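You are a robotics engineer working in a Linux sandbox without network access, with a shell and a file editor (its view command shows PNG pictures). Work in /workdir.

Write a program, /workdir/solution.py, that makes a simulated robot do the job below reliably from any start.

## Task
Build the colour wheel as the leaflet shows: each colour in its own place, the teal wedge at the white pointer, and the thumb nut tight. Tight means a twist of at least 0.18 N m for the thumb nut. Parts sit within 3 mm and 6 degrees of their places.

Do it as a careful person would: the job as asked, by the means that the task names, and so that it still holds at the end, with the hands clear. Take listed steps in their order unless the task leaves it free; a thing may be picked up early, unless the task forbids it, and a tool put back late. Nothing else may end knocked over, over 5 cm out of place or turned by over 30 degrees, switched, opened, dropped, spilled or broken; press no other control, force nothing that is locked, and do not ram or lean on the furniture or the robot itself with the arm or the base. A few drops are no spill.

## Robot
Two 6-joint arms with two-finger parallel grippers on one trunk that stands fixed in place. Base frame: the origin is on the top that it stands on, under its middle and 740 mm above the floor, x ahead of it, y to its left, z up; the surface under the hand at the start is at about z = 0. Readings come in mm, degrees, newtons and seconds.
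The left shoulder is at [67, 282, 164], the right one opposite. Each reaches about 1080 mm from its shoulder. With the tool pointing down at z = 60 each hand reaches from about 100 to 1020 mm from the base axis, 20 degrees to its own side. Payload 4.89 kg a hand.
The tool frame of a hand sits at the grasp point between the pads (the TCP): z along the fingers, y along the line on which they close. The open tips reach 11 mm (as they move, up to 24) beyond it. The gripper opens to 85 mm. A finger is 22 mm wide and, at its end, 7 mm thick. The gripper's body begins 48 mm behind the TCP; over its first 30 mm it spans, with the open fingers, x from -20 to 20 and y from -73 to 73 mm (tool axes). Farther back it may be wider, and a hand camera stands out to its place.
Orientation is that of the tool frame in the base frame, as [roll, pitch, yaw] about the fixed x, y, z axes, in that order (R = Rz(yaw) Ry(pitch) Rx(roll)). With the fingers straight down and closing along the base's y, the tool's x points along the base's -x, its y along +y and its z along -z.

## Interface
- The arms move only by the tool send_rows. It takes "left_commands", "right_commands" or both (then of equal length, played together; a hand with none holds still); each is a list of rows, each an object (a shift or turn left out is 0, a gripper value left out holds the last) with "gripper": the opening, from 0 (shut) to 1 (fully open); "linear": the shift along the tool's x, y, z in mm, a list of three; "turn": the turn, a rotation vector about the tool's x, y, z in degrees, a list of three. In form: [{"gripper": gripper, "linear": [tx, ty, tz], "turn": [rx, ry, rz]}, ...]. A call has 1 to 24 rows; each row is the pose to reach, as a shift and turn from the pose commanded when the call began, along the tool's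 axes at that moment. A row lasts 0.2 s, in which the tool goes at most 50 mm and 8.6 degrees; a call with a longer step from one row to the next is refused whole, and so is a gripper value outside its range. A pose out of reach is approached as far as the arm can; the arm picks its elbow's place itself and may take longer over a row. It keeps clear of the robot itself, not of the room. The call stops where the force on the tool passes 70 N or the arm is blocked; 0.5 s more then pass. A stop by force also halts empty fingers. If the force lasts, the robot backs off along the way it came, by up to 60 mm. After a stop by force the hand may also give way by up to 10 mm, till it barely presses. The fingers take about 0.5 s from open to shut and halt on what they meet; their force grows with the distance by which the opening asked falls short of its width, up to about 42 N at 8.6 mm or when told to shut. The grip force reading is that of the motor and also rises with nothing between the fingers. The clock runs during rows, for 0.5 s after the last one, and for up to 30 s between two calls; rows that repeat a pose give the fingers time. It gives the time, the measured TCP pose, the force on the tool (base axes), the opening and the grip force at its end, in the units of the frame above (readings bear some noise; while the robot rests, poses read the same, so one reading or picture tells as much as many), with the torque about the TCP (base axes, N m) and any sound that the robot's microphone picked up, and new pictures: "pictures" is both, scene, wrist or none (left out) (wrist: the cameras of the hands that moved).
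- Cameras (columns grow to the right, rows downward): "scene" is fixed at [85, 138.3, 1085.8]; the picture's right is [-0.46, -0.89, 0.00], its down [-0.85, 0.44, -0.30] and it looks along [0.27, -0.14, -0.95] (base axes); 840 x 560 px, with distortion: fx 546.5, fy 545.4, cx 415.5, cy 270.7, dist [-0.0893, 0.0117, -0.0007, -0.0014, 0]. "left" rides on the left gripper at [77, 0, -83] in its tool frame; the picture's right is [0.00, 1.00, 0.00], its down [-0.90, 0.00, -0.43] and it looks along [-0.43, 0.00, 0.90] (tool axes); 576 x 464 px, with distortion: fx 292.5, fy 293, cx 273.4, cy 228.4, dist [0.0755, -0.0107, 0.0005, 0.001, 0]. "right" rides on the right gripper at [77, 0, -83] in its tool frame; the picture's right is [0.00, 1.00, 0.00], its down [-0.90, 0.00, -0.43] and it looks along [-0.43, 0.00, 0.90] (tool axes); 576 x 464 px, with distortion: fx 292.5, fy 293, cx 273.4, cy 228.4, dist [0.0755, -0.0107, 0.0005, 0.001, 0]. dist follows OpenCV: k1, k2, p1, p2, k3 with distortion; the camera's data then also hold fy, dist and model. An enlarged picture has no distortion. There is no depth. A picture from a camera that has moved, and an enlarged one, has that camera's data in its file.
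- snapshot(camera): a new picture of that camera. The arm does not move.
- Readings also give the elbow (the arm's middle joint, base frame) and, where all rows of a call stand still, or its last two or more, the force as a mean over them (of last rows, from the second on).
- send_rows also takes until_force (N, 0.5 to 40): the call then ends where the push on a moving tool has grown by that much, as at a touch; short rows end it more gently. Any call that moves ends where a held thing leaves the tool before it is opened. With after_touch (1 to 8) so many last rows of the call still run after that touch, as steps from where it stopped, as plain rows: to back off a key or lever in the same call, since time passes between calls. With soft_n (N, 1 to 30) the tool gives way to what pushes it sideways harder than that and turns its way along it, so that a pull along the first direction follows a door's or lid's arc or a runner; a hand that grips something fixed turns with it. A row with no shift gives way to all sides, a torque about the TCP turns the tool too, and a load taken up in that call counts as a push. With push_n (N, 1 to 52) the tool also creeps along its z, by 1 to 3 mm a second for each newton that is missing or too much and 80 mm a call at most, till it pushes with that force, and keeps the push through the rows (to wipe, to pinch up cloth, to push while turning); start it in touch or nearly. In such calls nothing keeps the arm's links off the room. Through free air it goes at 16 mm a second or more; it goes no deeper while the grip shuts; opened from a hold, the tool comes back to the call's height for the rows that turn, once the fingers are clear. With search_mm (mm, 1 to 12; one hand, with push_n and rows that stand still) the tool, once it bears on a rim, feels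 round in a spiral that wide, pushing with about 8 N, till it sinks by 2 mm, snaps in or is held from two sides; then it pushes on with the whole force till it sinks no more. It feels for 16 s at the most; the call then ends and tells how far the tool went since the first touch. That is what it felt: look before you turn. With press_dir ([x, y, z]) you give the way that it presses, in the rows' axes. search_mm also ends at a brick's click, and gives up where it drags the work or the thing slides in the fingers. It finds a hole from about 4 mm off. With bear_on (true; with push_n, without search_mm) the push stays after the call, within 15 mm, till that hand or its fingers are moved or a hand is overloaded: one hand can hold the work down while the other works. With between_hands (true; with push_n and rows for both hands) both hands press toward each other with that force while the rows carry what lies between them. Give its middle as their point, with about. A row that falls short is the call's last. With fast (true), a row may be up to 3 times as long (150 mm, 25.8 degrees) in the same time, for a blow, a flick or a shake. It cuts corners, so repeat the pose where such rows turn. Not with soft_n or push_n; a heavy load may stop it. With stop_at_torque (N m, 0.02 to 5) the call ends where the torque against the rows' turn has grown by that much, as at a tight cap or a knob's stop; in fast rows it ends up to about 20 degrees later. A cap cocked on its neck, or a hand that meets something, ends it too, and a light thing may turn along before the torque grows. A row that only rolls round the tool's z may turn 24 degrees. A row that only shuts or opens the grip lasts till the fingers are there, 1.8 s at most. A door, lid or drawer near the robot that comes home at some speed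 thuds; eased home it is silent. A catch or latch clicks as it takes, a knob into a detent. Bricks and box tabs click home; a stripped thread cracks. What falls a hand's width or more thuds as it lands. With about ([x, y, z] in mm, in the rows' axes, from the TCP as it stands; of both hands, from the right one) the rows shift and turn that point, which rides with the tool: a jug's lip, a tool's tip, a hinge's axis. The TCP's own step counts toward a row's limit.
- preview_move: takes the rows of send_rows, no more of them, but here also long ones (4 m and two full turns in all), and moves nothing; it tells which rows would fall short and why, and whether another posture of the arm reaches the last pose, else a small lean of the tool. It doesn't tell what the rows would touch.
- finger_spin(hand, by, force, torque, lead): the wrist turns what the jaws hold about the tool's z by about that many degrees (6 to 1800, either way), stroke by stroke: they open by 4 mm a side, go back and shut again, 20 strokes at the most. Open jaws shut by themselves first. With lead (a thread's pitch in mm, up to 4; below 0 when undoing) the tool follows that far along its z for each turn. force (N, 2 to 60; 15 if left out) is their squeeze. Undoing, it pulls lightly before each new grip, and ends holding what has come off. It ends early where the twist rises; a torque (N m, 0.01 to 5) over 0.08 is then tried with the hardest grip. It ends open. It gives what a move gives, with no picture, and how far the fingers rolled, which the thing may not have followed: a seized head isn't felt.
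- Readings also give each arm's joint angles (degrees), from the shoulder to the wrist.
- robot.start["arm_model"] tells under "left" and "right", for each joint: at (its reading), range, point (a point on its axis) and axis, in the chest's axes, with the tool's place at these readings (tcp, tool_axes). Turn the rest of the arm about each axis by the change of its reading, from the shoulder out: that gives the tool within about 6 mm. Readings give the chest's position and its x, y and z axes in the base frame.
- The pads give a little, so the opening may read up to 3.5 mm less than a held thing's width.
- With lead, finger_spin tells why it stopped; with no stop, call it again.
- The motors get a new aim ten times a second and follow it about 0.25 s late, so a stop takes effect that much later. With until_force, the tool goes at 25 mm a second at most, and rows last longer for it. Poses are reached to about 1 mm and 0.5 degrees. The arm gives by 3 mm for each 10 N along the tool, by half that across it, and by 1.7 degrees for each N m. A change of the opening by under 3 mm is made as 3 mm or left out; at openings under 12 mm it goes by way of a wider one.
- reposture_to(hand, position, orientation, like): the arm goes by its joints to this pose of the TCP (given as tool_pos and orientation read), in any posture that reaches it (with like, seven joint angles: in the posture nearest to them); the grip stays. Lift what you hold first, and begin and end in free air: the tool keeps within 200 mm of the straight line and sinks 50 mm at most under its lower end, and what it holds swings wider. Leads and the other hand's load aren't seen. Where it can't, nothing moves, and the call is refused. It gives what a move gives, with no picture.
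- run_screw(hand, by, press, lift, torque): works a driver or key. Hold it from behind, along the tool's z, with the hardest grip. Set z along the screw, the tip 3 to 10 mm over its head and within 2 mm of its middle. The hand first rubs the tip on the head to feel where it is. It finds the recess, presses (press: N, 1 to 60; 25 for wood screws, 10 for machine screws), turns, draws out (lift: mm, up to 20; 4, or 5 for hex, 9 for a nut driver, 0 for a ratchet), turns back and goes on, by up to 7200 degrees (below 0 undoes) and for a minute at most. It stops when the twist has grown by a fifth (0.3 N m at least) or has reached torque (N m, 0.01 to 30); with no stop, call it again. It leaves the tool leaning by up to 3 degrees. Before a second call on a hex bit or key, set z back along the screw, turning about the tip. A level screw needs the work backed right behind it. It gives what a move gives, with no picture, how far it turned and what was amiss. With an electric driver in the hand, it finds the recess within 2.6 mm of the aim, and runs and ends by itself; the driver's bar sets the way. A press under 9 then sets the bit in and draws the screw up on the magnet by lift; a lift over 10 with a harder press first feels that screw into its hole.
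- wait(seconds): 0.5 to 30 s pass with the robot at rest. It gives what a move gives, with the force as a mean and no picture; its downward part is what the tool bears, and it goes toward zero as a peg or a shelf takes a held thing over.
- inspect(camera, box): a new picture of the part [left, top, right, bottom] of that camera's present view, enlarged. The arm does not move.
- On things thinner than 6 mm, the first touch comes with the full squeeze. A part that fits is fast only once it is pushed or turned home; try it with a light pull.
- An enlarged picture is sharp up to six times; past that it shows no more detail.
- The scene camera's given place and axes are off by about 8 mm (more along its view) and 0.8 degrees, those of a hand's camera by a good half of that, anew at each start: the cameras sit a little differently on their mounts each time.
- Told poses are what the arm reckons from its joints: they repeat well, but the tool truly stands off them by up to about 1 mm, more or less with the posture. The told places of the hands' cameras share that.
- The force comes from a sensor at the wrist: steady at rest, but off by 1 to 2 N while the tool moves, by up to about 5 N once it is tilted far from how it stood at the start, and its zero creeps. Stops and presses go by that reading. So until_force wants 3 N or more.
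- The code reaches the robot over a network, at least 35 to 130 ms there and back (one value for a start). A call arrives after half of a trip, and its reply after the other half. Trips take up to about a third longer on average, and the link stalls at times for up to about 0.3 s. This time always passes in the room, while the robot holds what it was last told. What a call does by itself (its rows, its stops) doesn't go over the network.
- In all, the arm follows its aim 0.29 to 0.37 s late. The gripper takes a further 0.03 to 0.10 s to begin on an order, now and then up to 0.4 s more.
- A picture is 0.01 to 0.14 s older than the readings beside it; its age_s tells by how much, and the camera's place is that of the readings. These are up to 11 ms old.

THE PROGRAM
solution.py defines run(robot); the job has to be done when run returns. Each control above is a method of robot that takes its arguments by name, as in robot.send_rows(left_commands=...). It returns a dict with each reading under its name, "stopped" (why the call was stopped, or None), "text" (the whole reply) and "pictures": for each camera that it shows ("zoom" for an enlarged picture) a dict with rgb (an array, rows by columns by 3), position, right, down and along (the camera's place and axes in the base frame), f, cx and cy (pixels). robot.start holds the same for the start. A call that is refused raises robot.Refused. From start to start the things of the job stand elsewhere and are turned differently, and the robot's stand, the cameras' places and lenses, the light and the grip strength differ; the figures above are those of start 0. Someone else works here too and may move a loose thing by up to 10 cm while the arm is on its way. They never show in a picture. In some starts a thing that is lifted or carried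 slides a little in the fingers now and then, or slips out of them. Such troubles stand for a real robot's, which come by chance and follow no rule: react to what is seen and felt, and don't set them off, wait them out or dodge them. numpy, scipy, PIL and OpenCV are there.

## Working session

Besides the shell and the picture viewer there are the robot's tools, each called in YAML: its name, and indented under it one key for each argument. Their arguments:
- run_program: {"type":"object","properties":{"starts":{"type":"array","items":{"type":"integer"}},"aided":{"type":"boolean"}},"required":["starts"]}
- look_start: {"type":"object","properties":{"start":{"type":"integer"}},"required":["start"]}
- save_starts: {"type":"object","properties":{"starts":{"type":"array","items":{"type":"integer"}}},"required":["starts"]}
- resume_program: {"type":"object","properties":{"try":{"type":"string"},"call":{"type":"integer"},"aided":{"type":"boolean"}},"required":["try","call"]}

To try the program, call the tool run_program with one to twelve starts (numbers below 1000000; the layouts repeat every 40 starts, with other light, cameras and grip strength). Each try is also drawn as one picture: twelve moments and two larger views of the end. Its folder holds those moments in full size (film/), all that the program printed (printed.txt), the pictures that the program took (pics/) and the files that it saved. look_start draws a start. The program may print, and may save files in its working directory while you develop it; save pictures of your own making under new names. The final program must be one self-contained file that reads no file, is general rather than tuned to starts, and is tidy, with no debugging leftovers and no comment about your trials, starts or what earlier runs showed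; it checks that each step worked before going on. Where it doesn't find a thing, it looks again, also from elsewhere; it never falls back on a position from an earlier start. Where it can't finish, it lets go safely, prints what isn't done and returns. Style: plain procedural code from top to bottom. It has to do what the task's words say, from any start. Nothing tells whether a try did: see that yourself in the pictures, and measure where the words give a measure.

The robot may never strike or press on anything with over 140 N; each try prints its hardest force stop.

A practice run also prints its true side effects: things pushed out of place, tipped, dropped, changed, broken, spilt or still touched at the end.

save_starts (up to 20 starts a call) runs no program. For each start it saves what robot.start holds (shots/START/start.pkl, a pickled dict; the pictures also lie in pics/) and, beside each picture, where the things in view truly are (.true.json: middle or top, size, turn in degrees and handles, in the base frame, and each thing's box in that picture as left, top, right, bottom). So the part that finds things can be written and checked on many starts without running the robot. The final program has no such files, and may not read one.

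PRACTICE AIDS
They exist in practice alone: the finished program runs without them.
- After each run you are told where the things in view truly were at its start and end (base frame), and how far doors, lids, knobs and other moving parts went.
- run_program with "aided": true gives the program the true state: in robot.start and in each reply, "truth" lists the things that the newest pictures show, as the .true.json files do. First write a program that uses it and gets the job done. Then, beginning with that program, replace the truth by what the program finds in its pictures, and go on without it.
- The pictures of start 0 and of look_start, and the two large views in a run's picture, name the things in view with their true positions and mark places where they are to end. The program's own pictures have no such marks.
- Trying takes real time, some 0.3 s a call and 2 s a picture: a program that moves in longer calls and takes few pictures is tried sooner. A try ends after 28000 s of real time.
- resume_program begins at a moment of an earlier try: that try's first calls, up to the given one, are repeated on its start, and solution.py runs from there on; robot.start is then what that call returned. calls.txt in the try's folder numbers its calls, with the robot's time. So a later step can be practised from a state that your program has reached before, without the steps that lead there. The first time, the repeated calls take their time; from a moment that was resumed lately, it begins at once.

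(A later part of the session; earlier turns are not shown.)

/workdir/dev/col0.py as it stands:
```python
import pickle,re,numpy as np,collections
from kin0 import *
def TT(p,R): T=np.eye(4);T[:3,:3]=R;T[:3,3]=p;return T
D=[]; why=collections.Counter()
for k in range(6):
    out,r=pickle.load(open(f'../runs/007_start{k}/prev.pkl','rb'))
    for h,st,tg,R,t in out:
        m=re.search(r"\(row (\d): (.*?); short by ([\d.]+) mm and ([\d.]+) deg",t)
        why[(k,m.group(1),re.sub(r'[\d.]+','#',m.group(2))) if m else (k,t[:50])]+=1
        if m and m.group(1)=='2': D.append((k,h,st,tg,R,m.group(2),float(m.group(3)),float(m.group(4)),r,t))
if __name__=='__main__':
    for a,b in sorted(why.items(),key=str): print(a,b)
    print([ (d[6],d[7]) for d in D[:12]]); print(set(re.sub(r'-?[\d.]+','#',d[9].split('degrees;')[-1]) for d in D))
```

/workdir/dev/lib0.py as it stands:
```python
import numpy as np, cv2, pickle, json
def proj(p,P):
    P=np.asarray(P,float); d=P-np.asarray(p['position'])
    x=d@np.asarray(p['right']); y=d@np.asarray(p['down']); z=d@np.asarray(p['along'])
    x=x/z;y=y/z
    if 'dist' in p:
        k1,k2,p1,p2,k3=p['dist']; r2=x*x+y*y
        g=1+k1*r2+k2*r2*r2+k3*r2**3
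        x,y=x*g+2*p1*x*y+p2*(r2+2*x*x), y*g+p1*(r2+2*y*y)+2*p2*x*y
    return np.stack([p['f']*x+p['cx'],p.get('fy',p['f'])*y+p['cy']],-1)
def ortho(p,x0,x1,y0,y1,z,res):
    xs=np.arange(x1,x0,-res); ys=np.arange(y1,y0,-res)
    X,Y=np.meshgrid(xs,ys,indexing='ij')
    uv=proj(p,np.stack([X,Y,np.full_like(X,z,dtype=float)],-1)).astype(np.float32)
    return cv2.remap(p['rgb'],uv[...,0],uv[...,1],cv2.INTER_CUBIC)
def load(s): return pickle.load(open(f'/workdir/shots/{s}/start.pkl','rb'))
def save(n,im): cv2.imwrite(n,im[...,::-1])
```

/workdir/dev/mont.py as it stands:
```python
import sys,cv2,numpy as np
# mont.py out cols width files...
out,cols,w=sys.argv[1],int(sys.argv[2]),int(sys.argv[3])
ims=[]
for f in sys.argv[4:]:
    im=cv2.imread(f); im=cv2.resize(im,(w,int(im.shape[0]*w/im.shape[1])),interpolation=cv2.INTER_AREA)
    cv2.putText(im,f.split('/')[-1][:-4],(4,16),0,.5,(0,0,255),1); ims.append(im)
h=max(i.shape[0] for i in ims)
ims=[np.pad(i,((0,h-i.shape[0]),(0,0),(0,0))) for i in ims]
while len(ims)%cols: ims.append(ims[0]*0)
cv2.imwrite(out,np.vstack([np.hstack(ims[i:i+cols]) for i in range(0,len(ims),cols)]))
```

run_program:
  starts: [0,2,7]

```text
start 0: the program ran to its end; ended at 33 s after 25 calls; force stops 0; side effects: none; picture: runs/008_start0/film.png
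truly, at the start (base frame, mm): teal wedge middle [167.0, -248.0, 16.0], turned -100.0 degrees; navy wedge middle [226.0, 247.0, 28.0], turned 128.0 degrees; plum wedge middle [358.0, -244.0, 28.0], turned -110.0 degrees; pink wedge middle [362.0, 230.0, 28.0], turned 90.0 degrees; red wedge middle [185.0, -154.0, 21.0], turned -174.0 degrees; coral wedge middle [458.0, 230.0, 28.0], turned -90.0 degrees; mustard wedge middle [358.0, -151.0, 28.0], turned -65.0 degrees; cream wedge middle [212.0, 347.0, 28.0], turned 95.0 degrees; brown wedge middle [462.0, -150.0, 28.0], turned 90.0 degrees; sage wedge middle [358.0, 325.0, 28.0], turned -80.0 degrees; white sample disc middle [316.0, 480.0, 18.0], turned 171.0 degrees; grey sample disc middle [194.0, 438.0, 18.0], turned -33.0 degrees; black sample disc middle [445.0, 420.0, 23.0], turned -90.0 degrees; gold sample disc middle [460.0, 325.0, 23.0], turned -90.0 degrees; hub plate middle [465.0, -260.0, 21.0], turned -90.0 degrees; steel washer middle [330.0, -345.0, 22.0], turned -90.0 degrees
truly, at the end (base frame, mm): teal wedge middle [167.0, -248.0, 16.0], turned -100.0 degrees; navy wedge middle [226.0, 247.0, 28.0], turned 128.0 degrees; plum wedge middle [358.0, -244.0, 28.0], turned -110.0 degrees; pink wedge middle [362.0, 230.0, 28.0], turned 90.0 degrees; red wedge middle [185.0, -154.0, 21.0], turned -174.0 degrees; coral wedge middle [458.0, 230.0, 28.0], turned -90.0 degrees; mustard wedge middle [358.0, -151.0, 28.0], turned -65.0 degrees; cream wedge middle [212.0, 347.0, 28.0], turned 95.0 degrees; brown wedge middle [462.0, -150.0, 28.0], turned 90.0 degrees; sage wedge middle [358.0, 325.0, 28.0], turned -80.0 degrees; white sample disc middle [316.0, 480.0, 18.0], turned 171.0 degrees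; grey sample disc middle [194.0, 438.0, 18.0], turned -33.0 degrees; black sample disc middle [445.0, 420.0, 23.0], turned -90.0 degrees; gold sample disc middle [460.0, 325.0, 23.0], turned -90.0 degrees; hub plate middle [465.0, -260.0, 21.0], turned -90.0 degrees; steel washer middle [330.0, -345.0, 22.0], turned -90.0 degrees
right short [126. 104.  25.]
right short [73. 75. 58.]
right short [46. 62. 92.]

start 2: the program ran to its end; ended at 17 s after 13 calls; force stops 0; side effects: none; picture: runs/008_start2/film.png
truly, at the start (base frame, mm): teal wedge middle [183.0, -261.0, 16.0], turned 16.0 degrees; navy wedge middle [258.0, 229.0, 28.0], turned -65.0 degrees; plum wedge middle [358.0, -244.0, 28.0], turned -110.0 degrees; pink wedge middle [362.0, 230.0, 28.0], turned 90.0 degrees; red wedge middle [258.0, -150.0, 28.0], turned -80.0 degrees; coral wedge middle [458.0, 230.0, 28.0], turned -90.0 degrees; mustard wedge middle [358.0, -151.0, 28.0], turned -65.0 degrees; cream wedge middle [233.0, 343.0, 28.0], turned 81.0 degrees; brown wedge middle [462.0, -150.0, 28.0], turned 90.0 degrees; sage wedge middle [358.0, 325.0, 28.0], turned -80.0 degrees; white sample disc middle [355.0, 420.0, 23.0], turned -90.0 degrees; black sample disc middle [445.0, 420.0, 23.0], turned -90.0 degrees; gold sample disc middle [460.0, 325.0, 23.0], turned -90.0 degrees; hub plate middle [465.0, -260.0, 21.0], turned -90.0 degrees; steel washer middle [330.0, -345.0, 22.0], turned -90.0 degrees; thumb nut middle [148.0, -342.0, 14.0], turned 74.0 degrees
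truly, at the end (base frame, mm): teal wedge middle [183.0, -261.0, 16.0], turned 16.0 degrees; navy wedge middle [258.0, 229.0, 28.0], turned -65.0 degrees; plum wedge middle [358.0, -244.0, 28.0], turned -110.0 degrees; pink wedge middle [362.0, 230.0, 28.0], turned 90.0 degrees; red wedge middle [258.0, -150.0, 28.0], turned -80.0 degrees; coral wedge middle [458.0, 230.0, 28.0], turned -90.0 degrees; mustard wedge middle [358.0, -151.0, 28.0], turned -65.0 degrees; cream wedge middle [233.0, 343.0, 28.0], turned 81.0 degrees; brown wedge middle [462.0, -150.0, 28.0], turned 90.0 degrees; sage wedge middle [358.0, 325.0, 28.0], turned -80.0 degrees; white sample disc middle [355.0, 420.0, 23.0], turned -90.0 degrees; grey sample disc middle [268.0, 479.0, 19.0], turned -135.0 degrees; black sample disc middle [445.0, 420.0, 23.0], turned -90.0 degrees; gold sample disc middle [460.0, 325.0, 23.0], turned -90.0 degrees; hub plate middle [465.0, -260.0, 21.0], turned -90.0 degrees; steel washer middle [330.0, -345.0, 22.0], turned -90.0 degrees
right short [161.  -3. -15.]
right short [135. -12.  59.]
right short [115.  45.  76.]

start 7: the program ran to its end; ended at 17 s after 13 calls; force stops 0; side effects: none; picture: runs/008_start7/film.png
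truly, at the start (base frame, mm): teal wedge middle [232.0, -287.0, 28.0], turned -179.0 degrees; navy wedge middle [170.0, 229.0, 20.0], turned -47.0 degrees; plum wedge middle [358.0, -244.0, 28.0], turned -110.0 degrees; pink wedge middle [362.0, 230.0, 28.0], turned 90.0 degrees; red wedge middle [258.0, -150.0, 28.0], turned -80.0 degrees; coral wedge middle [458.0, 230.0, 28.0], turned -90.0 degrees; mustard wedge middle [358.0, -151.0, 28.0], turned -65.0 degrees; cream wedge middle [187.0, 337.0, 21.0], turned -21.0 degrees; brown wedge middle [478.0, -147.0, 28.0], turned 12.0 degrees; sage wedge middle [358.0, 325.0, 28.0], turned -80.0 degrees; white sample disc middle [316.0, 483.0, 17.0], turned 117.0 degrees; grey sample disc middle [180.0, 429.0, 18.0], turned 94.0 degrees; black sample disc middle [445.0, 420.0, 23.0], turned -90.0 degrees; gold sample disc middle [460.0, 325.0, 23.0], turned -90.0 degrees; hub plate middle [465.0, -260.0, 21.0], turned -90.0 degrees; steel washer middle [330.0, -345.0, 22.0], turned -90.0 degrees
truly, at the end (base frame, mm): teal wedge middle [232.0, -287.0, 28.0], turned -179.0 degrees; navy wedge middle [170.0, 229.0, 20.0], turned -47.0 degrees; plum wedge middle [358.0, -244.0, 28.0], turned -110.0 degrees; pink wedge middle [362.0, 230.0, 28.0], turned 90.0 degrees; red wedge middle [258.0, -150.0, 28.0], turned -80.0 degrees; coral wedge middle [458.0, 230.0, 28.0], turned -90.0 degrees; mustard wedge middle [358.0, -151.0, 28.0], turned -65.0 degrees; cream wedge middle [187.0, 337.0, 21.0], turned -21.0 degrees; brown wedge middle [478.0, -147.0, 28.0], turned 12.0 degrees; sage wedge middle [358.0, 325.0, 28.0], turned -80.0 degrees; white sample disc middle [316.0, 483.0, 17.0], turned 117.0 degrees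; grey sample disc middle [180.0, 429.0, 18.0], turned 94.0 degrees; black sample disc middle [445.0, 420.0, 23.0], turned -90.0 degrees; gold sample disc middle [460.0, 325.0, 23.0], turned -90.0 degrees; hub plate middle [465.0, -260.0, 21.0], turned -90.0 degrees; steel washer middle [330.0, -345.0, 22.0], turned -90.0 degrees
left short [175. -31. -33.]
left short [126. -32.  46.]
left short [151.  16.  36.]
```

```bash
cd /workdir/dev; rm /tmp/*.png; python3 -c "
import pickle,cv2,numpy as np
for s in (0,2,7):
  S=pickle.load(open(f'../runs/008_start{s}/shots.pkl','rb'))
  for i,p in enumerate(S): cv2.imwrite(f'/tmp/x{s}{i}{p[\"tag\"]}.png',p['rgb'][...,::-1])
"; python3 mont.py a.png 4 400 /tmp/x*.png; python3 -c "
from lib0 import *
from scipy.spatial.transform import Rotation as Rot
for s in (0,1,2,13):
  st=load(s)
  for h in('left','right'):
    R=Rot.from_euler('xyz',st[h+'_orientation'],degrees=True).as_matrix(); p=st['pictures'][h]; print(np.round(R.T@(p['position']-st[h+'_tool_pos']),1),np.round(R.T@p['along'],3),end='; ')
"
```

```text
[ 75.8  -0.2 -83. ] [-0.43  -0.     0.903]; [ 76.1   0.2 -83.8] [-0.431  0.     0.902]; [ 77.6   0.5 -83. ] [-0.432  0.001  0.902]; [ 77.4  -0.1 -83.7] [-0.431  0.001  0.902]; [ 77.6  -0.6 -83.1] [-0.43  -0.001  0.903]; [ 76.9  -0.7 -83.5] [-0.431 -0.001  0.902]; [ 76.6  -0.6 -83.1] [-0.43  -0.     0.903]; [ 76.   -0.  -83.2] [-0.43  -0.001  0.903]; 
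```

View /workdir/dev/a.png

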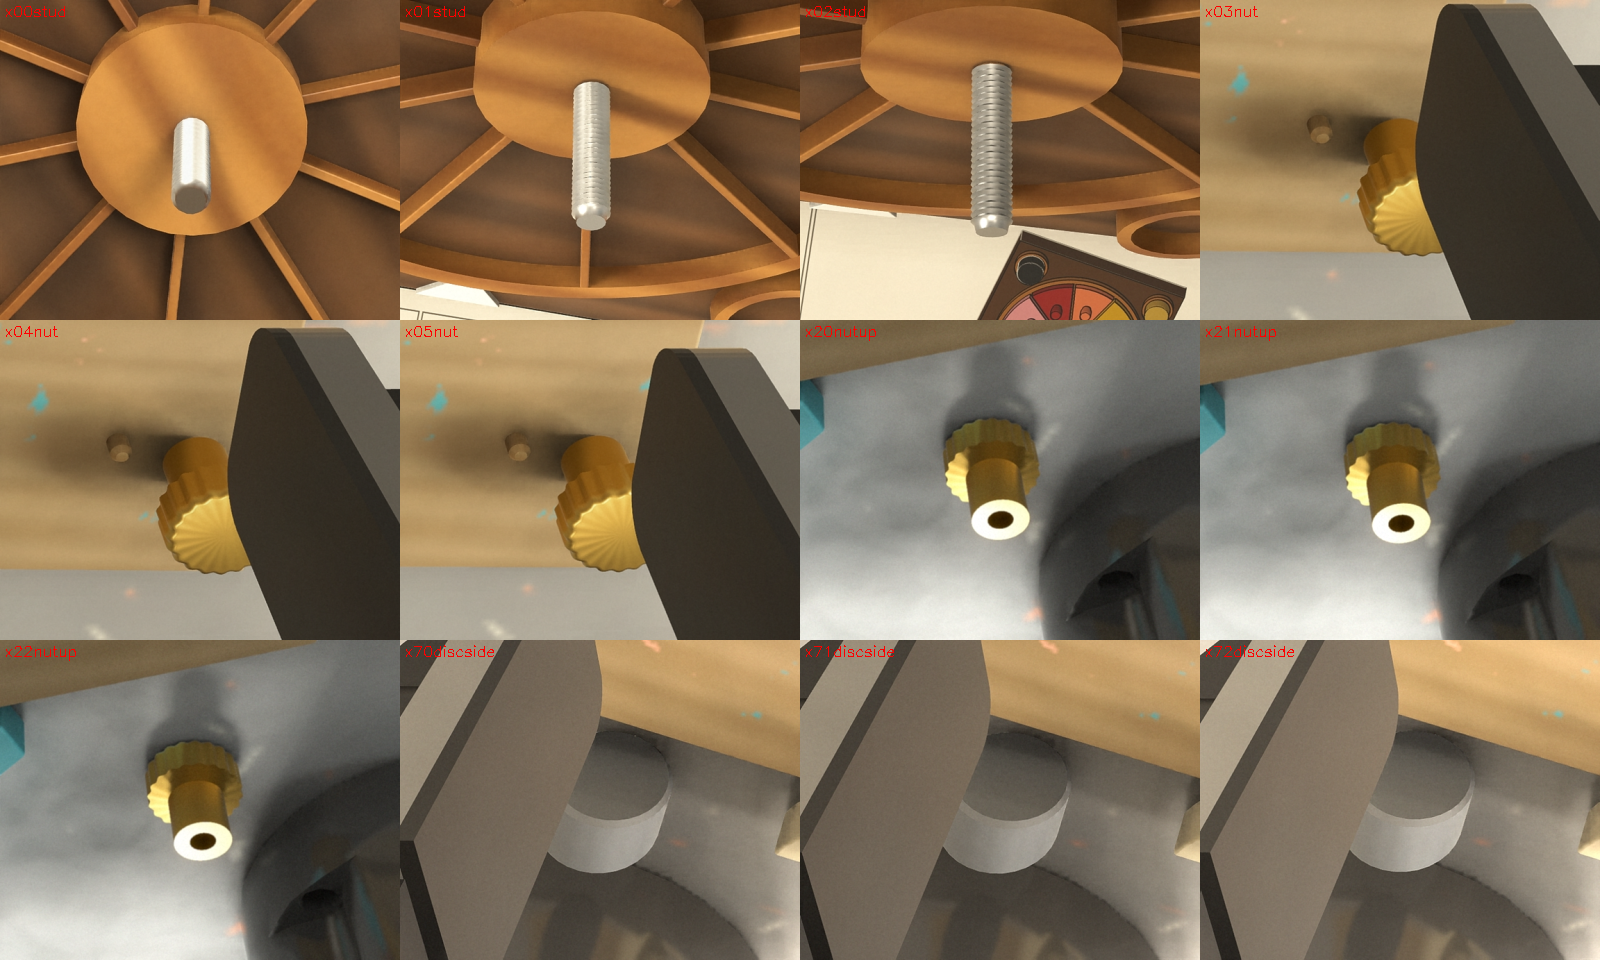

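```bash
cd /workdir; ls; ls dev runs; cat dev/lib0.py dev/mo.py dev/kin0.py
```

```text
dev
pics
runs
shots
solution.py
start0
dev:
__pycache__
a.png
col0.py
col1.py
col2.py
kin0.py
lib0.py
m0.png
m1.png
m2.png
m3.png
meas.py
meas2.py
mo.py
mont.py
par0.pkl
par1.pkl
par2.pkl

runs:
002_start1
004_start0
005_start0
006_start0
006_start2
006_start7
007_start0
007_start1
007_start2
007_start3
007_start4
007_start5
008_start0
008_start2
008_start7
import numpy as np, cv2, pickle, json
def proj(p,P):
    P=np.asarray(P,float); d=P-np.asarray(p['position'])
    x=d@np.asarray(p['right']); y=d@np.asarray(p['down']); z=d@np.asarray(p['along'])
    x=x/z;y=y/z
    if 'dist' in p:
        k1,k2,p1,p2,k3=p['dist']; r2=x*x+y*y
        g=1+k1*r2+k2*r2*r2+k3*r2**3
        x,y=x*g+2*p1*x*y+p2*(r2+2*x*x), y*g+p1*(r2+2*y*y)+2*p2*x*y
    return np.stack([p['f']*x+p['cx'],p.get('fy',p['f'])*y+p['cy']],-1)
def ortho(p,x0,x1,y0,y1,z,res):
    xs=np.arange(x1,x0,-res); ys=np.arange(y1,y0,-res)
    X,Y=np.meshgrid(xs,ys,indexing='ij')
    uv=proj(p,np.stack([X,Y,np.full_like(X,z,dtype=float)],-1)).astype(np.float32)
    return cv2.remap(p['rgb'],uv[...,0],uv[...,1],cv2.INTER_CUBIC)
def load(s): return pickle.load(open(f'/workdir/shots/{s}/start.pkl','rb'))
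def save(n,im): cv2.imwrite(n,im[...,::-1])
import numpy as np, time
from scipy.spatial.transform import Rotation as Rot
def pose(r,h):
    return np.array(r[h+'_tool_pos'],float), Rot.from_euler('xyz',r[h+'_orientation'],degrees=True).as_matrix()
def down(yaw=0,tilt=0):
    # yaw 0: camera toward the robot; tilt>0 turns the camera toward vertical
    return Rot.from_euler('z',yaw,degrees=True).as_matrix()@np.diag([-1.,1,-1])@Rot.from_euler('y',tilt,degrees=True).as_matrix()
class M:
    def __init__(s,robot): s.robot=robot; s.r=robot.start
    def go(s,h,p,R,grip=None,step=40,**kw):
        while True:
            p0,R0=pose(s.r,h)
            d=R0.T@(np.array(p,float)-p0); w=Rot.from_matrix(R0.T@R).as_rotvec(degrees=True)
            n=int(max(1,np.ceil(np.linalg.norm(d)/step),np.ceil(np.linalg.norm(w)/8)))
            rows=[dict(linear=list(d*k/n),turn=list(w*k/n)) for k in range(1,min(n,24)+1)]
            if grip is not None: rows[0]['gripper']=grip
            s.r=s.robot.send_rows(**{h+'_commands':rows},**kw)
            if n<=24 or s.r['stopped']: break
        p0,R0=pose(s.r,h)
        if np.linalg.norm(p0-p)>3: print(h,'short',np.round(p0-p))
        return s.r
import pickle
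CAM=np.array([77.,0,-83]); CA=np.array([[0,-0.9026,-0.4305],[1,0,0],[0,-0.4305,0.9026]])
def lookpose(target,dist,az,el):
    # camera at azimuth az (deg, seen from target), el degrees off vertical, tool behind it
    R=down(az-180,25.5-el)
    along=R@CA[:,2]
    c=np.array(target,float)-dist*along
    return c-R@CAM,R
SH=[]
def shot(m,h,half=None,tag='',c=(273,228)):
    box=[0,0,576,464] if half is None else [c[0]-half,int(c[1]-half*.805),c[0]+half,int(c[1]+half*.805)]
    r=m.robot.inspect(camera=h,box=box); p=r['pictures']['zoom']; p['hand']=h; p['tag']=tag
    p['r']={k:v for k,v in m.r.items() if k not in('pictures','text')}
    SH.append(p); pickle.dump(SH,open('shots.pkl','wb'))
def settle(m,h): m.r=m.robot.wait(seconds=0.5)
import numpy as np
from scipy.spatial.transform import Rotation as Rot
SIDE={'left':1.0,'right':-1.0}
def unit(v): return v/np.maximum(np.linalg.norm(v,axis=-1,keepdims=True),1e-9)
def dot(a,b): return (a*b).sum(-1)
UP=np.array([0,0,1.])
def chain(hand,q):
    """q (N,6) degrees -> tool poses and joint points"""
    s=SIDE[hand]; q=np.radians(np.atleast_2d(q)); psi=-s*q[:,0]; z0=0*psi
    u=np.stack([np.cos(psi),np.sin(psi),z0],1); inn=-s*np.stack([-np.sin(psi),np.cos(psi),z0],1)
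    d=lambda a:np.sin(a)[:,None]*u+np.cos(a)[:,None]*UP
    foot=np.array([60,420*s,164.])+0*u
    sh=foot+138*inn; el=sh+425*d(q[:,1]); el2=el-131*inn; w1=el2+392*d(q[:,1]+q[:,2]); w2=w1+127*inn
    b=q[:,1]+q[:,2]-q[:,3]; a=d(b+np.pi/2); c=w2+100*a
    z=np.sin(q[:,4])[:,None]*d(b+np.pi)+np.cos(q[:,4])[:,None]*inn
    x0=-a; y0=np.cross(z,x0); r=-s*q[:,5]
    x=np.cos(r)[:,None]*x0+np.sin(r)[:,None]*y0
    T=np.tile(np.eye(4),(len(q),1,1)); T[:,:3,0]=x; T[:,:3,1]=np.cross(z,x); T[:,:3,2]=z; T[:,:3,3]=c+242*z
    return T,dict(foot=foot,sh=sh,el=el,el2=el2,w1=w1,w2=w2,c=c,inn=inn,a=a,z=z)
def ik(hand,T):
    s=SIDE[hand]; z=T[:,:3,2]; c=T[:,:3,3]-242*z-[60,420*s,164]; r=np.hypot(c[:,0],c[:,1])
    psi=np.arctan2(c[:,1],c[:,0])+s*np.arcsin(np.minimum(134/r,1)); z0=0*psi
    u=np.stack([np.cos(psi),np.sin(psi),z0],1); inn=-s*np.stack([-np.sin(psi),np.cos(psi),z0],1)
    b=np.arctan2(-dot(z,u),-z[:,2]); a=np.cos(b)[:,None]*u-np.sin(b)[:,None]*UP
    w=c-100*a; f,h=dot(w,u),w[:,2]; k=(f*f+h*h-425**2-392**2)/(2*425*392); e=np.arccos(np.clip(k,-1,1))
    sh=np.arctan2(f,h)-np.arctan2(392*np.sin(e),425+392*np.cos(e))
    x=T[:,:3,0]; roll=np.arctan2(dot(x,np.cross(z,-a)),dot(x,-a))
    q=np.degrees(np.stack([-s*psi,sh,e,sh+e-b,np.arccos(dot(z,inn)),-s*roll],1))
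    return q,(r>134)&(np.abs(k)<1)
if __name__=='__main__':
    import pickle
    S=pickle.load(open('../runs/006_start0/shots.pkl','rb'))
    for v in S[::3]:
        for h in SIDE:
            r=v['r']; q=np.delete(r[h+'_joint angles'],2); T,_=chain(h,q); R=Rot.from_euler('xyz',r[h+'_orientation'],degrees=True).as_matrix()
            T2=np.eye(4);T2[:3,:3]=R;T2[:3,3]=r[h+'_tool_pos']
            if h==v['hand']: print(h,q,np.round(T[0,:3,3]-r[h+'_tool_pos'],1),np.round(Rot.from_matrix(R.T@T[0,:3,:3]).magnitude()*57.3,1),np.round(ik(h,T2[None])[0][0]-q,1))
```

```bash
cd /workdir; cat dev/meas.py dev/meas2.py dev/col1.py; cat solution.py
```

```text
# geometry measurement (development only)
import numpy as np, cv2, pickle
from scipy.spatial.transform import Rotation as Rot
from scipy.ndimage import map_coordinates
from scipy.optimize import least_squares
def T_(p=(0,0,0),w=(0,0,0)):
    T=np.eye(4); T[:3,:3]=Rot.from_rotvec(np.radians(w)).as_matrix(); T[:3,3]=p; return T
def camT(p):
    T=np.eye(4); T[:3,:3]=Rot.from_matrix(np.stack([p['right'],p['down'],p['along']],1)).as_matrix(); T[:3,3]=p['position']; return T
def circ(c,r,n,inner=False):
    a=(np.arange(n)+.5)*2*np.pi/n; u=np.stack([np.cos(a),np.sin(a)],1)
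    return np.array(c)+r*u,(-u if inner else u)
def line(a,b,n,m=0.08):
    a=np.array(a,float);b=np.array(b,float); t=np.linspace(m,1-m,n)[:,None]; d=(b-a)/np.linalg.norm(b-a)
    return a+t*(b-a),np.tile([d[1],-d[0]],(n,1))
def wall(qn,z0,z1,b1=0,b0=0,bottom=True,crease=False,gid=0):
    q,n=qn; k=len(q); out=[]
    for z,s,b in ([(z1,1,b1)]+([(z0,-1,b0)] if bottom else [])):
        out.append(np.c_[q,np.full(k,z),n,np.full(k,s),np.full(k,b),np.full(k,crease),np.full(k,gid)])
    return np.vstack(out)
def points(E,eye):
    P=E[:,:3]; n=np.c_[E[:,3:5],np.zeros(len(E))]; c=np.c_[np.zeros((len(E),2)),E[:,5]]; b=E[:,6:7]
    C=P-b*(n+c); v=eye-C; v/=np.linalg.norm(v,axis=1)[:,None]
    s=(v*n).sum(1); t=(v*c).sum(1)
    cont=(s>0)!=(t>0); cre=(s>0)&(t>0)&(E[:,7]>0)
    m=np.abs(t)[:,None]*n+np.abs(s)[:,None]*c; m[~cont]=(n+c)[~cont]; m/=np.linalg.norm(m,axis=1)[:,None]
    return C+b*m, np.cross(c,n), m, (cont|cre)&(np.abs(s)>0.02), cont
def hidden(P,eye,cyls):
    h=np.zeros(len(P),bool)
    for (cx,cy,r,z0,z1) in cyls:
        for z in np.linspace(z0,z1,24):
            t=(z-P[:,2])/(eye[2]-P[:,2]); X=P+t[:,None]*(eye-P)
            h|=(t>0.002)&(np.hypot(X[:,0]-cx,X[:,1]-cy)<r)
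    return h
def prj(v,X): return np.c_[v['f']*X[:,0]/X[:,2]+v['cx'],v['f']*X[:,1]/X[:,2]+v['cy']]
def fingers(v,uv):
    x=(uv[:,0]-v['cx'])/v['f']; y=(uv[:,1]-v['cy'])/v['f']
    return (y>0.17)&(np.abs(x)>0.30)|(y>.6)
def search(v,uv,nn,R,sign=None):
    s=np.arange(-R-1,R+1.01,0.5); X=uv[:,None,:]+s[None,:,None]*nn[:,None,:]
    pr=cv2.remap(v['im'],X[...,0].astype('f4'),X[...,1].astype('f4'),cv2.INTER_CUBIC)
    g=pr[:,2:]-pr[:,:-2]; G=np.linalg.norm(g,axis=2)
    if sign is not None: G=G*((g.sum(2)*sign)>0)
    s=s[1:-1]; W=G*np.exp(-.5*(s/R)**2); W[:,0]=W[:,-1]=0; W[:,1:-1]*=(G[:,1:-1]>=G[:,2:])&(G[:,1:-1]>=G[:,:-2])
    k=np.clip(W.argmax(1),1,len(s)-2); i=np.arange(len(k)); a,b,c=G[i,k-1],G[i,k],G[i,k+1]
    d=s[k]+0.25*(a-c)/np.minimum(a-2*b+c,-1e-6)
    return d,W[i,k]
def solve(views,par,free,model,poseof,Rs,cyls=lambda p,t:[],sign=None,thr=3,draw=None,sc=.5):
    par=dict(par)
    def setp(x): q=dict(par); q.update(zip(free,x)); return q
    def rel(q,v):
        h=v['hand'][0]; C=camT(v)@T_([q[h+k] for k in 'xyz'],[q[h+k] for k in 'abc'])
        if v.get('id') is not None and f"v{v['id']}x" in q: C=T_([q[f"v{v['id']}{k}"] for k in 'xyz'])@C
        return np.linalg.inv(C)@poseof(q,v)
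    for R in Rs:
        cor=[]; EE={t:model(par,t) for t in set(v['tag'] for v in views)}
        for v in views:
            E=EE[v['tag']]
            M=rel(par,v); eye=np.linalg.inv(M)[:3,3]; P,Tn,m,ok,cont=points(E,eye)
            X=P@M[:3,:3].T+M[:3,3]; uv=prj(v,X); t=prj(v,X+0.01*Tn@M[:3,:3].T)-uv; t/=np.linalg.norm(t,axis=1)[:,None]
            nn=np.c_[t[:,1],-t[:,0]]; o=prj(v,X+0.01*m@M[:3,:3].T)-uv; nn*=np.where((o*nn).sum(1)<0,-1,1)[:,None]
            ok&=(X[:,2]>20)&(uv.min(1)>R+3)&(uv[:,0]<573-R)&(uv[:,1]<458-R)&~fingers(v,uv)&~hidden(P,eye,cyls(par,v['tag']))
            i=np.nonzero(ok)[0]; d,g=search(v,uv[i],nn[i],R,sign if v['tag']=='base' else None); k=g>thr; i=i[k]
            cor.append((i,uv[i]+d[k,None]*nn[i],nn[i],uv[i]))
        def res(x,split=False):
            q=setp(x); EE={t:model(q,t) for t in set(v['tag'] for v in views)}; out=[]
            for v,(i,u,nn,_) in zip(views,cor):
                M=rel(q,v); eye=np.linalg.inv(M)[:3,3]; P=points(EE[v['tag']][i],eye)[0]
                out.append(((prj(v,P@M[:3,:3].T+M[:3,3])-u)*nn).sum(1))
            if split: return out
            return np.concatenate(out+[[q[k]*2 for k in free if k[0]=='v']])
        r=least_squares(res,[par[k] for k in free],loss='cauchy',f_scale=max(sc,R/5),max_nfev=6)
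        par=setp(r.x)
    rs=res(r.x,True); print('med px',np.round([np.median(np.abs(a)) for a in rs],2),[len(a) for a in rs])
    print({k:round(float(par[k]),2) for k in free if k[0]!='v'}); 
    if any(k[0]=='v' for k in free): print(np.round([par[k] for k in free if k[0]=='v'],2).reshape(-1,3).tolist())
    if draw:
        ims=[]
        for v,(i,u,nn,uv),a in zip(views,cor,rs):
            im=v['rgb'].copy()
            for p,e in zip(uv,a): cv2.circle(im,(int(p[0]*16),int(p[1]*16)),14,(0,255,0) if abs(e)<1 else (255,0,255),-1,cv2.LINE_AA,4)
            ims.append(im)
        [cv2.imwrite(f'/tmp/d{v["id"]}.png',im[...,::-1]) for v,im in zip(views,ims)]
    return par
def loadviews(f):
    S=pickle.load(open(f,'rb'))
    for i,v in enumerate(S): v['im']=cv2.GaussianBlur(v['rgb'].astype('f4'),(0,0),0.7); v['id']=i
    return S
from meas import *
def top(qn,z,b=0): return wall(qn,z,z,b1=b,bottom=False,crease=True)
def base(q):
    L=[top(circ((0,0),q['Ro'],120),q['rimz']),top(circ((0,0),q['Rh'],40),q['hubz'])]
    a=np.radians(np.concatenate([k*36+np.linspace(-12,12,8) for k in range(10)])); u=np.c_[np.cos(a),np.sin(a)]
    L.append(top((q['Ri']*u,-u),q['rimz']))
    for k in range(10):
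        a=np.radians(18+36*k); u=np.array([np.cos(a),np.sin(a)]); w=np.array([-u[1],u[0]])*q['sw']/2
        L+=[top(line(35*u-w,94*u-w,10),q['spz']),top(line(94*u+w,35*u+w,10),q['spz'])]
    for sx in(1,-1):
        for sy in(1,-1):
            c=(sx*q['D'],sy*q['D']); L+=[top(circ(c,q['do'],28),q['dz']),top(circ(c,q['di'],24,True),q['dz'])]
    a,b,c=(q['p0'],0),(q['p1'],-q['pw']),(q['p1'],q['pw'])
    L+=[top(line(u,v,8,.25),q['floor']) for u,v in((a,b),(c,a))]
    return np.vstack(L)
def wedge(q):
    # apex of the sides on the x axis; knob at the origin
    x0=q['w0']; xa=q['wa']; t=np.tan(np.radians(q['wt'])); R=q['wR']; xc=q['w1']-R
    xe=q['w1']-4.2; L=[]
    k=dict(z0=0,z1=q['wh'],b1=q['wb'],b0=q['wb0'])
    L+=[wall(line((x0,-(x0-xa)*t),(xe,-(xe-xa)*t),24),**k),wall(line((xe,(xe-xa)*t),(x0,(x0-xa)*t),24),**k),wall(line((x0,6),(x0,-6),8),**k)]
    a=np.radians(np.linspace(-15,15,24)); u=np.c_[np.cos(a),np.sin(a)]; L.append(wall(([xc,0]+R*u,u),**k))
    L.append(wall(circ((0,q['ky']),q['kr'],40),q['wh'],q['kh'],b1=q['kb'],bottom=False))
    return np.vstack(L)
def hub(q): return np.vstack([wall(circ((0,0),q['hR'],80),0,q['hh'],b1=q['hb'],b0=q['hb0']),wall(circ((0,0),q['hr'],40),q['hh'],q['hH'],b1=q['hb2']),top(circ((0,0),q['hi'],24,True),q['hH'])])
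def washer(q): return np.vstack([top(circ((0,0),q['sR'],50),4),top(circ((0,0),q['si'],24,True),4)])
def disc(q): return wall(circ((0,0),q['cR'],80),0,q['ch'],b1=q['cb'],b0=q['cb0'])
def model(q,t): return dict(base=base,wedge=wedge,wedge2=wedge,hub=hub,washer=washer,disc=disc)[t](q)
def po(q,v): t=v['tag']; return T_([q[t+k] for k in 'XYZ'],[0,0,q[t+'C']])
def cy(q,t):
    if t=='base': return [(0,0,6,q['hubz'],85),(0,0,q['Rh']-.5,q['floor'],q['hubz']-.5)]
    if t[:5]=='wedge': return [(0,0,9,q['wh']+1,q['kh']-3.1)]
    if t=='hub': return [(0,0,q['hr']-.5,q['hh']+1,q['hH']-1.5)]
    return []
S=loadviews('../runs/006_start0/shots.pkl'); V=[v for v in S if v['tag'] in('base','wedge','wedge2','hub','washer','disc')]
par=pickle.load(open('par1.pkl','rb')); par.update(floor=36,p0=105,p1=121,pw=13,w0=-37,w1=32,wa=-60,wt=18,wR=97,wh=15,wb=.8,wb0=.8,kr=8,ky=0,kh=31,kb=2,hR=40,hh=4,hb=1,hb0=0,hr=14,hH=18,hb2=1,hi=4.3,sR=12,si=4.3,cR=18,ch=22,cb=2,cb0=0)
for t,P in dict(base=(355.7,40,0,0),wedge=(360,-150,12,25),wedge2=(360,230,12,180),hub=(465,-260,12,0),washer=(330,-345,20,0),disc=(460,325,12,0)).items(): par.update({t+k:x for k,x in zip('XYZC',P)})
par.update({f"v{v['id']}{k}":par.get(f"v{v['id']}{k}",0.) for v in V for k in 'xyz'})
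he=[h+k for h in 'lr' for k in 'xyzabc']
ps=[t+k for t in('wedge','wedge2') for k in 'XYC']+[t+k for t in('hub','washer','disc') for k in 'XY']
O=[v for v in V if v['tag']!='base']
par=solve(O,par,ps+['w0','w1','wa','wh','hh','hr'],model,po,[16,12,8,6],cy)
geo=['Ro','Ri','Rh','rimz','hubz','sw','spz','D','do','di','dz','floor','p0','pw','w0','w1','wa','wt','wh','wb','kr','kh','kb','hh','hr','hi','si','cb','cb0','hb0']
vv=[f"v{v['id']}{k}" for v in V for k in 'xyz']
par=solve(V,par,ps+['baseX','baseY','baseC']+he+geo+vv,model,po,[5,3,2],cy,sign=-1,draw=1)
pickle.dump(par,open('par2.pkl','wb'))
from col0 import *
def segd(P,a,b):
    d=b-a; t=np.clip(dot(P-a,d)/dot(d,d),0,1); return np.linalg.norm(P-a-t[...,None]*d,axis=-1)
def caps(hand,q):
    T,j=chain(hand,q); j={k:v[0] for k,v in j.items()}; T=T[0]; i=j['inn']; tp=lambda p:T[:3,:3]@np.array(p,float)+T[:3,3]
    C=dict(foot=(j['foot']-[0,0,164],j['foot']+[0,0,20],60),shoul=(j['foot']+38*i,j['foot']+158*i,60),upper=(j['sh'],j['el'],50),elbow=(j['el2']+20*i,j['el2']+140*i,55),
      fore=(j['el2'],j['w1'],38),w1=(j['w1']-20*i,j['w1']+120*i,40),w2=(j['w2']-20*j['a'],j['c'],40),w3=(j['c']-20*j['z'],j['c']+100*j['z'],40),
      body=(tp([0,0,-142]),tp([0,0,-85]),38),cam=(tp([83,0,-93]),tp([83,0,-94]),20),box=(tp([-42,0,-90]),tp([-42,0,-104]),20),
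      kn1=(tp([0,58,-75]),tp([0,58,-40]),16),kn2=(tp([0,-58,-75]),tp([0,-58,-40]),16),f1=(tp([0,47,-25]),tp([0,47,3]),10),f2=(tp([0,-47,-25]),tp([0,-47,3]),10))
    return C
def cd(A,B): return segd(np.linspace(A[0],A[1],25),B[0],B[1]).min()-A[2]-B[2]
res=collections.defaultdict(list)
for k,h,st,tg,R,w,sb,sd,r,t in D:
    if 'meet' not in w: continue
    p=tg+unit(st-tg)*sb; q,ok=ik(h,TT(p,R)[None]); C=caps(h,q); o='left' if h=='right' else 'right'; O=caps(o,np.delete(r[o+'_joint angles'],2))
    if k==3 and 'body' in w:
        pr={(a,'post'):cd(C[a],(np.zeros(3),np.array([0,0,60.]),55)) for a in C if a not in('foot',)}
        pr.update({(a,'pole'):cd(C[a],(np.array([20,0,80.]),np.array([-150,0,1000.]),20)) for a in C})
        pr.update({(a,b):cd(C[a],C[b]) for a in list(C)[5:] for b in('foot','shoul','upper')})
    elif 'body' in w:
        pr={(a,b):cd(C[a],C[b]) for a in list(C)[5:] for b in('foot','shoul','upper')}; pr.update({(a,'fore'):cd(C[a],C['fore']) for a in list(C)[8:]})
        pr.update({(a,'table'):min(C[a][0][2],C[a][1][2])-C[a][2] for a in list(C)[4:-2]})
    else: pr={(a,'o'+b):cd(C[a],O[b]) for a in list(C)[3:] for b in O}
    b=min(pr,key=pr.get); res[(b,'open' if k not in(2,5) else 'half') if b[0][:2] in('kn','f1','f2') else b].append(pr[b])
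for b,v in sorted(res.items(),key=str):
    if len(v)>2: print(b,len(v),np.round(np.percentile(v,[0,10,50,90,100])))
print('---')
n=0
for k,h,st,tg,R,w,sb,sd,r,t in D:
    if 'body' not in w or k==3: continue
    p=tg+unit(st-tg)*sb; q,ok=ik(h,TT(p,R)[None]); C=caps(h,q)
    pr={(a,b):cd(C[a],C[b]) for a in list(C)[5:] for b in('foot','shoul','upper')}
    if min(pr.values())>42:
        n+=1
        if n%4==0: print(k,np.round(q[0]),np.round(p),np.round(R[:,2],1),sb,round(min(pr.values())),'el',np.round(C['upper'][1]),'cam',np.round(C['cam'][0]))
import sys,os,time
sys.path.insert(0,'/workdir/dev')
from mo import *
def run(robot):
    m=M(robot)
    mode=os.path.basename(os.getcwd()).split('start')[1]
    m.go('left',[400,450,320],down(0))
    m.go('right',[430,-350,320],down(0))
    def aim(h,P,half,tag):
        settle(m,h); p,R=pose(m.r,h); X=(R@CA).T@(np.array(P)-p-R@CAM); c=(int(273+292*X[0]/X[2]),int(228+292*X[1]/X[2])); shot(m,h,half,tag,c)
    def view(h,target,dist,az,el,half,tag):
        m.go(h,*lookpose(target,dist,az,el)); aim(h,target,half,tag)
    if mode=='0':
        m.go('right',[400,-250,150],down(0))
        for P,y in [([400,-250,120],0),([380,-200,70],0)]:
            pass
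        m.go('left',[500,450,300],down(0))
        for az,el,d in [(160,25,260),(120,55,260),(120,68,240)]:
            m.go('right',*lookpose([355,40,70],d,az+80,el)); aim('right',[355,40,70],48,'stud')
        m.go('right',[420,-250,200],down(0)); m.go('right',[420,-250,200],down(120)); m.go('right',[420,-250,200],down(190))
        for az,el,d in [(20,30,260),(25,55,260),(25,72,260)]: view('right',[248,-368,26],d,az,el,48,'nut')
    elif mode=='2':
        m.go('right',[420,-350,200],down(90)); m.go('right',[420,-350,200],down(180))
        for az,el,d in [(0,35,330),(5,55,280),(-20,65,280)]: view('right',[148,-342,14],d,az,el,48,'nutup')
    else:
        m.go('left',[420,400,200],down(-90)); m.go('left',[420,400,200],down(-180))
        for az,el,d in [(0,25,330),(0,50,280),(-30,45,280)]: view('left',[180,429,18],d,az,el,48,'discside')
```

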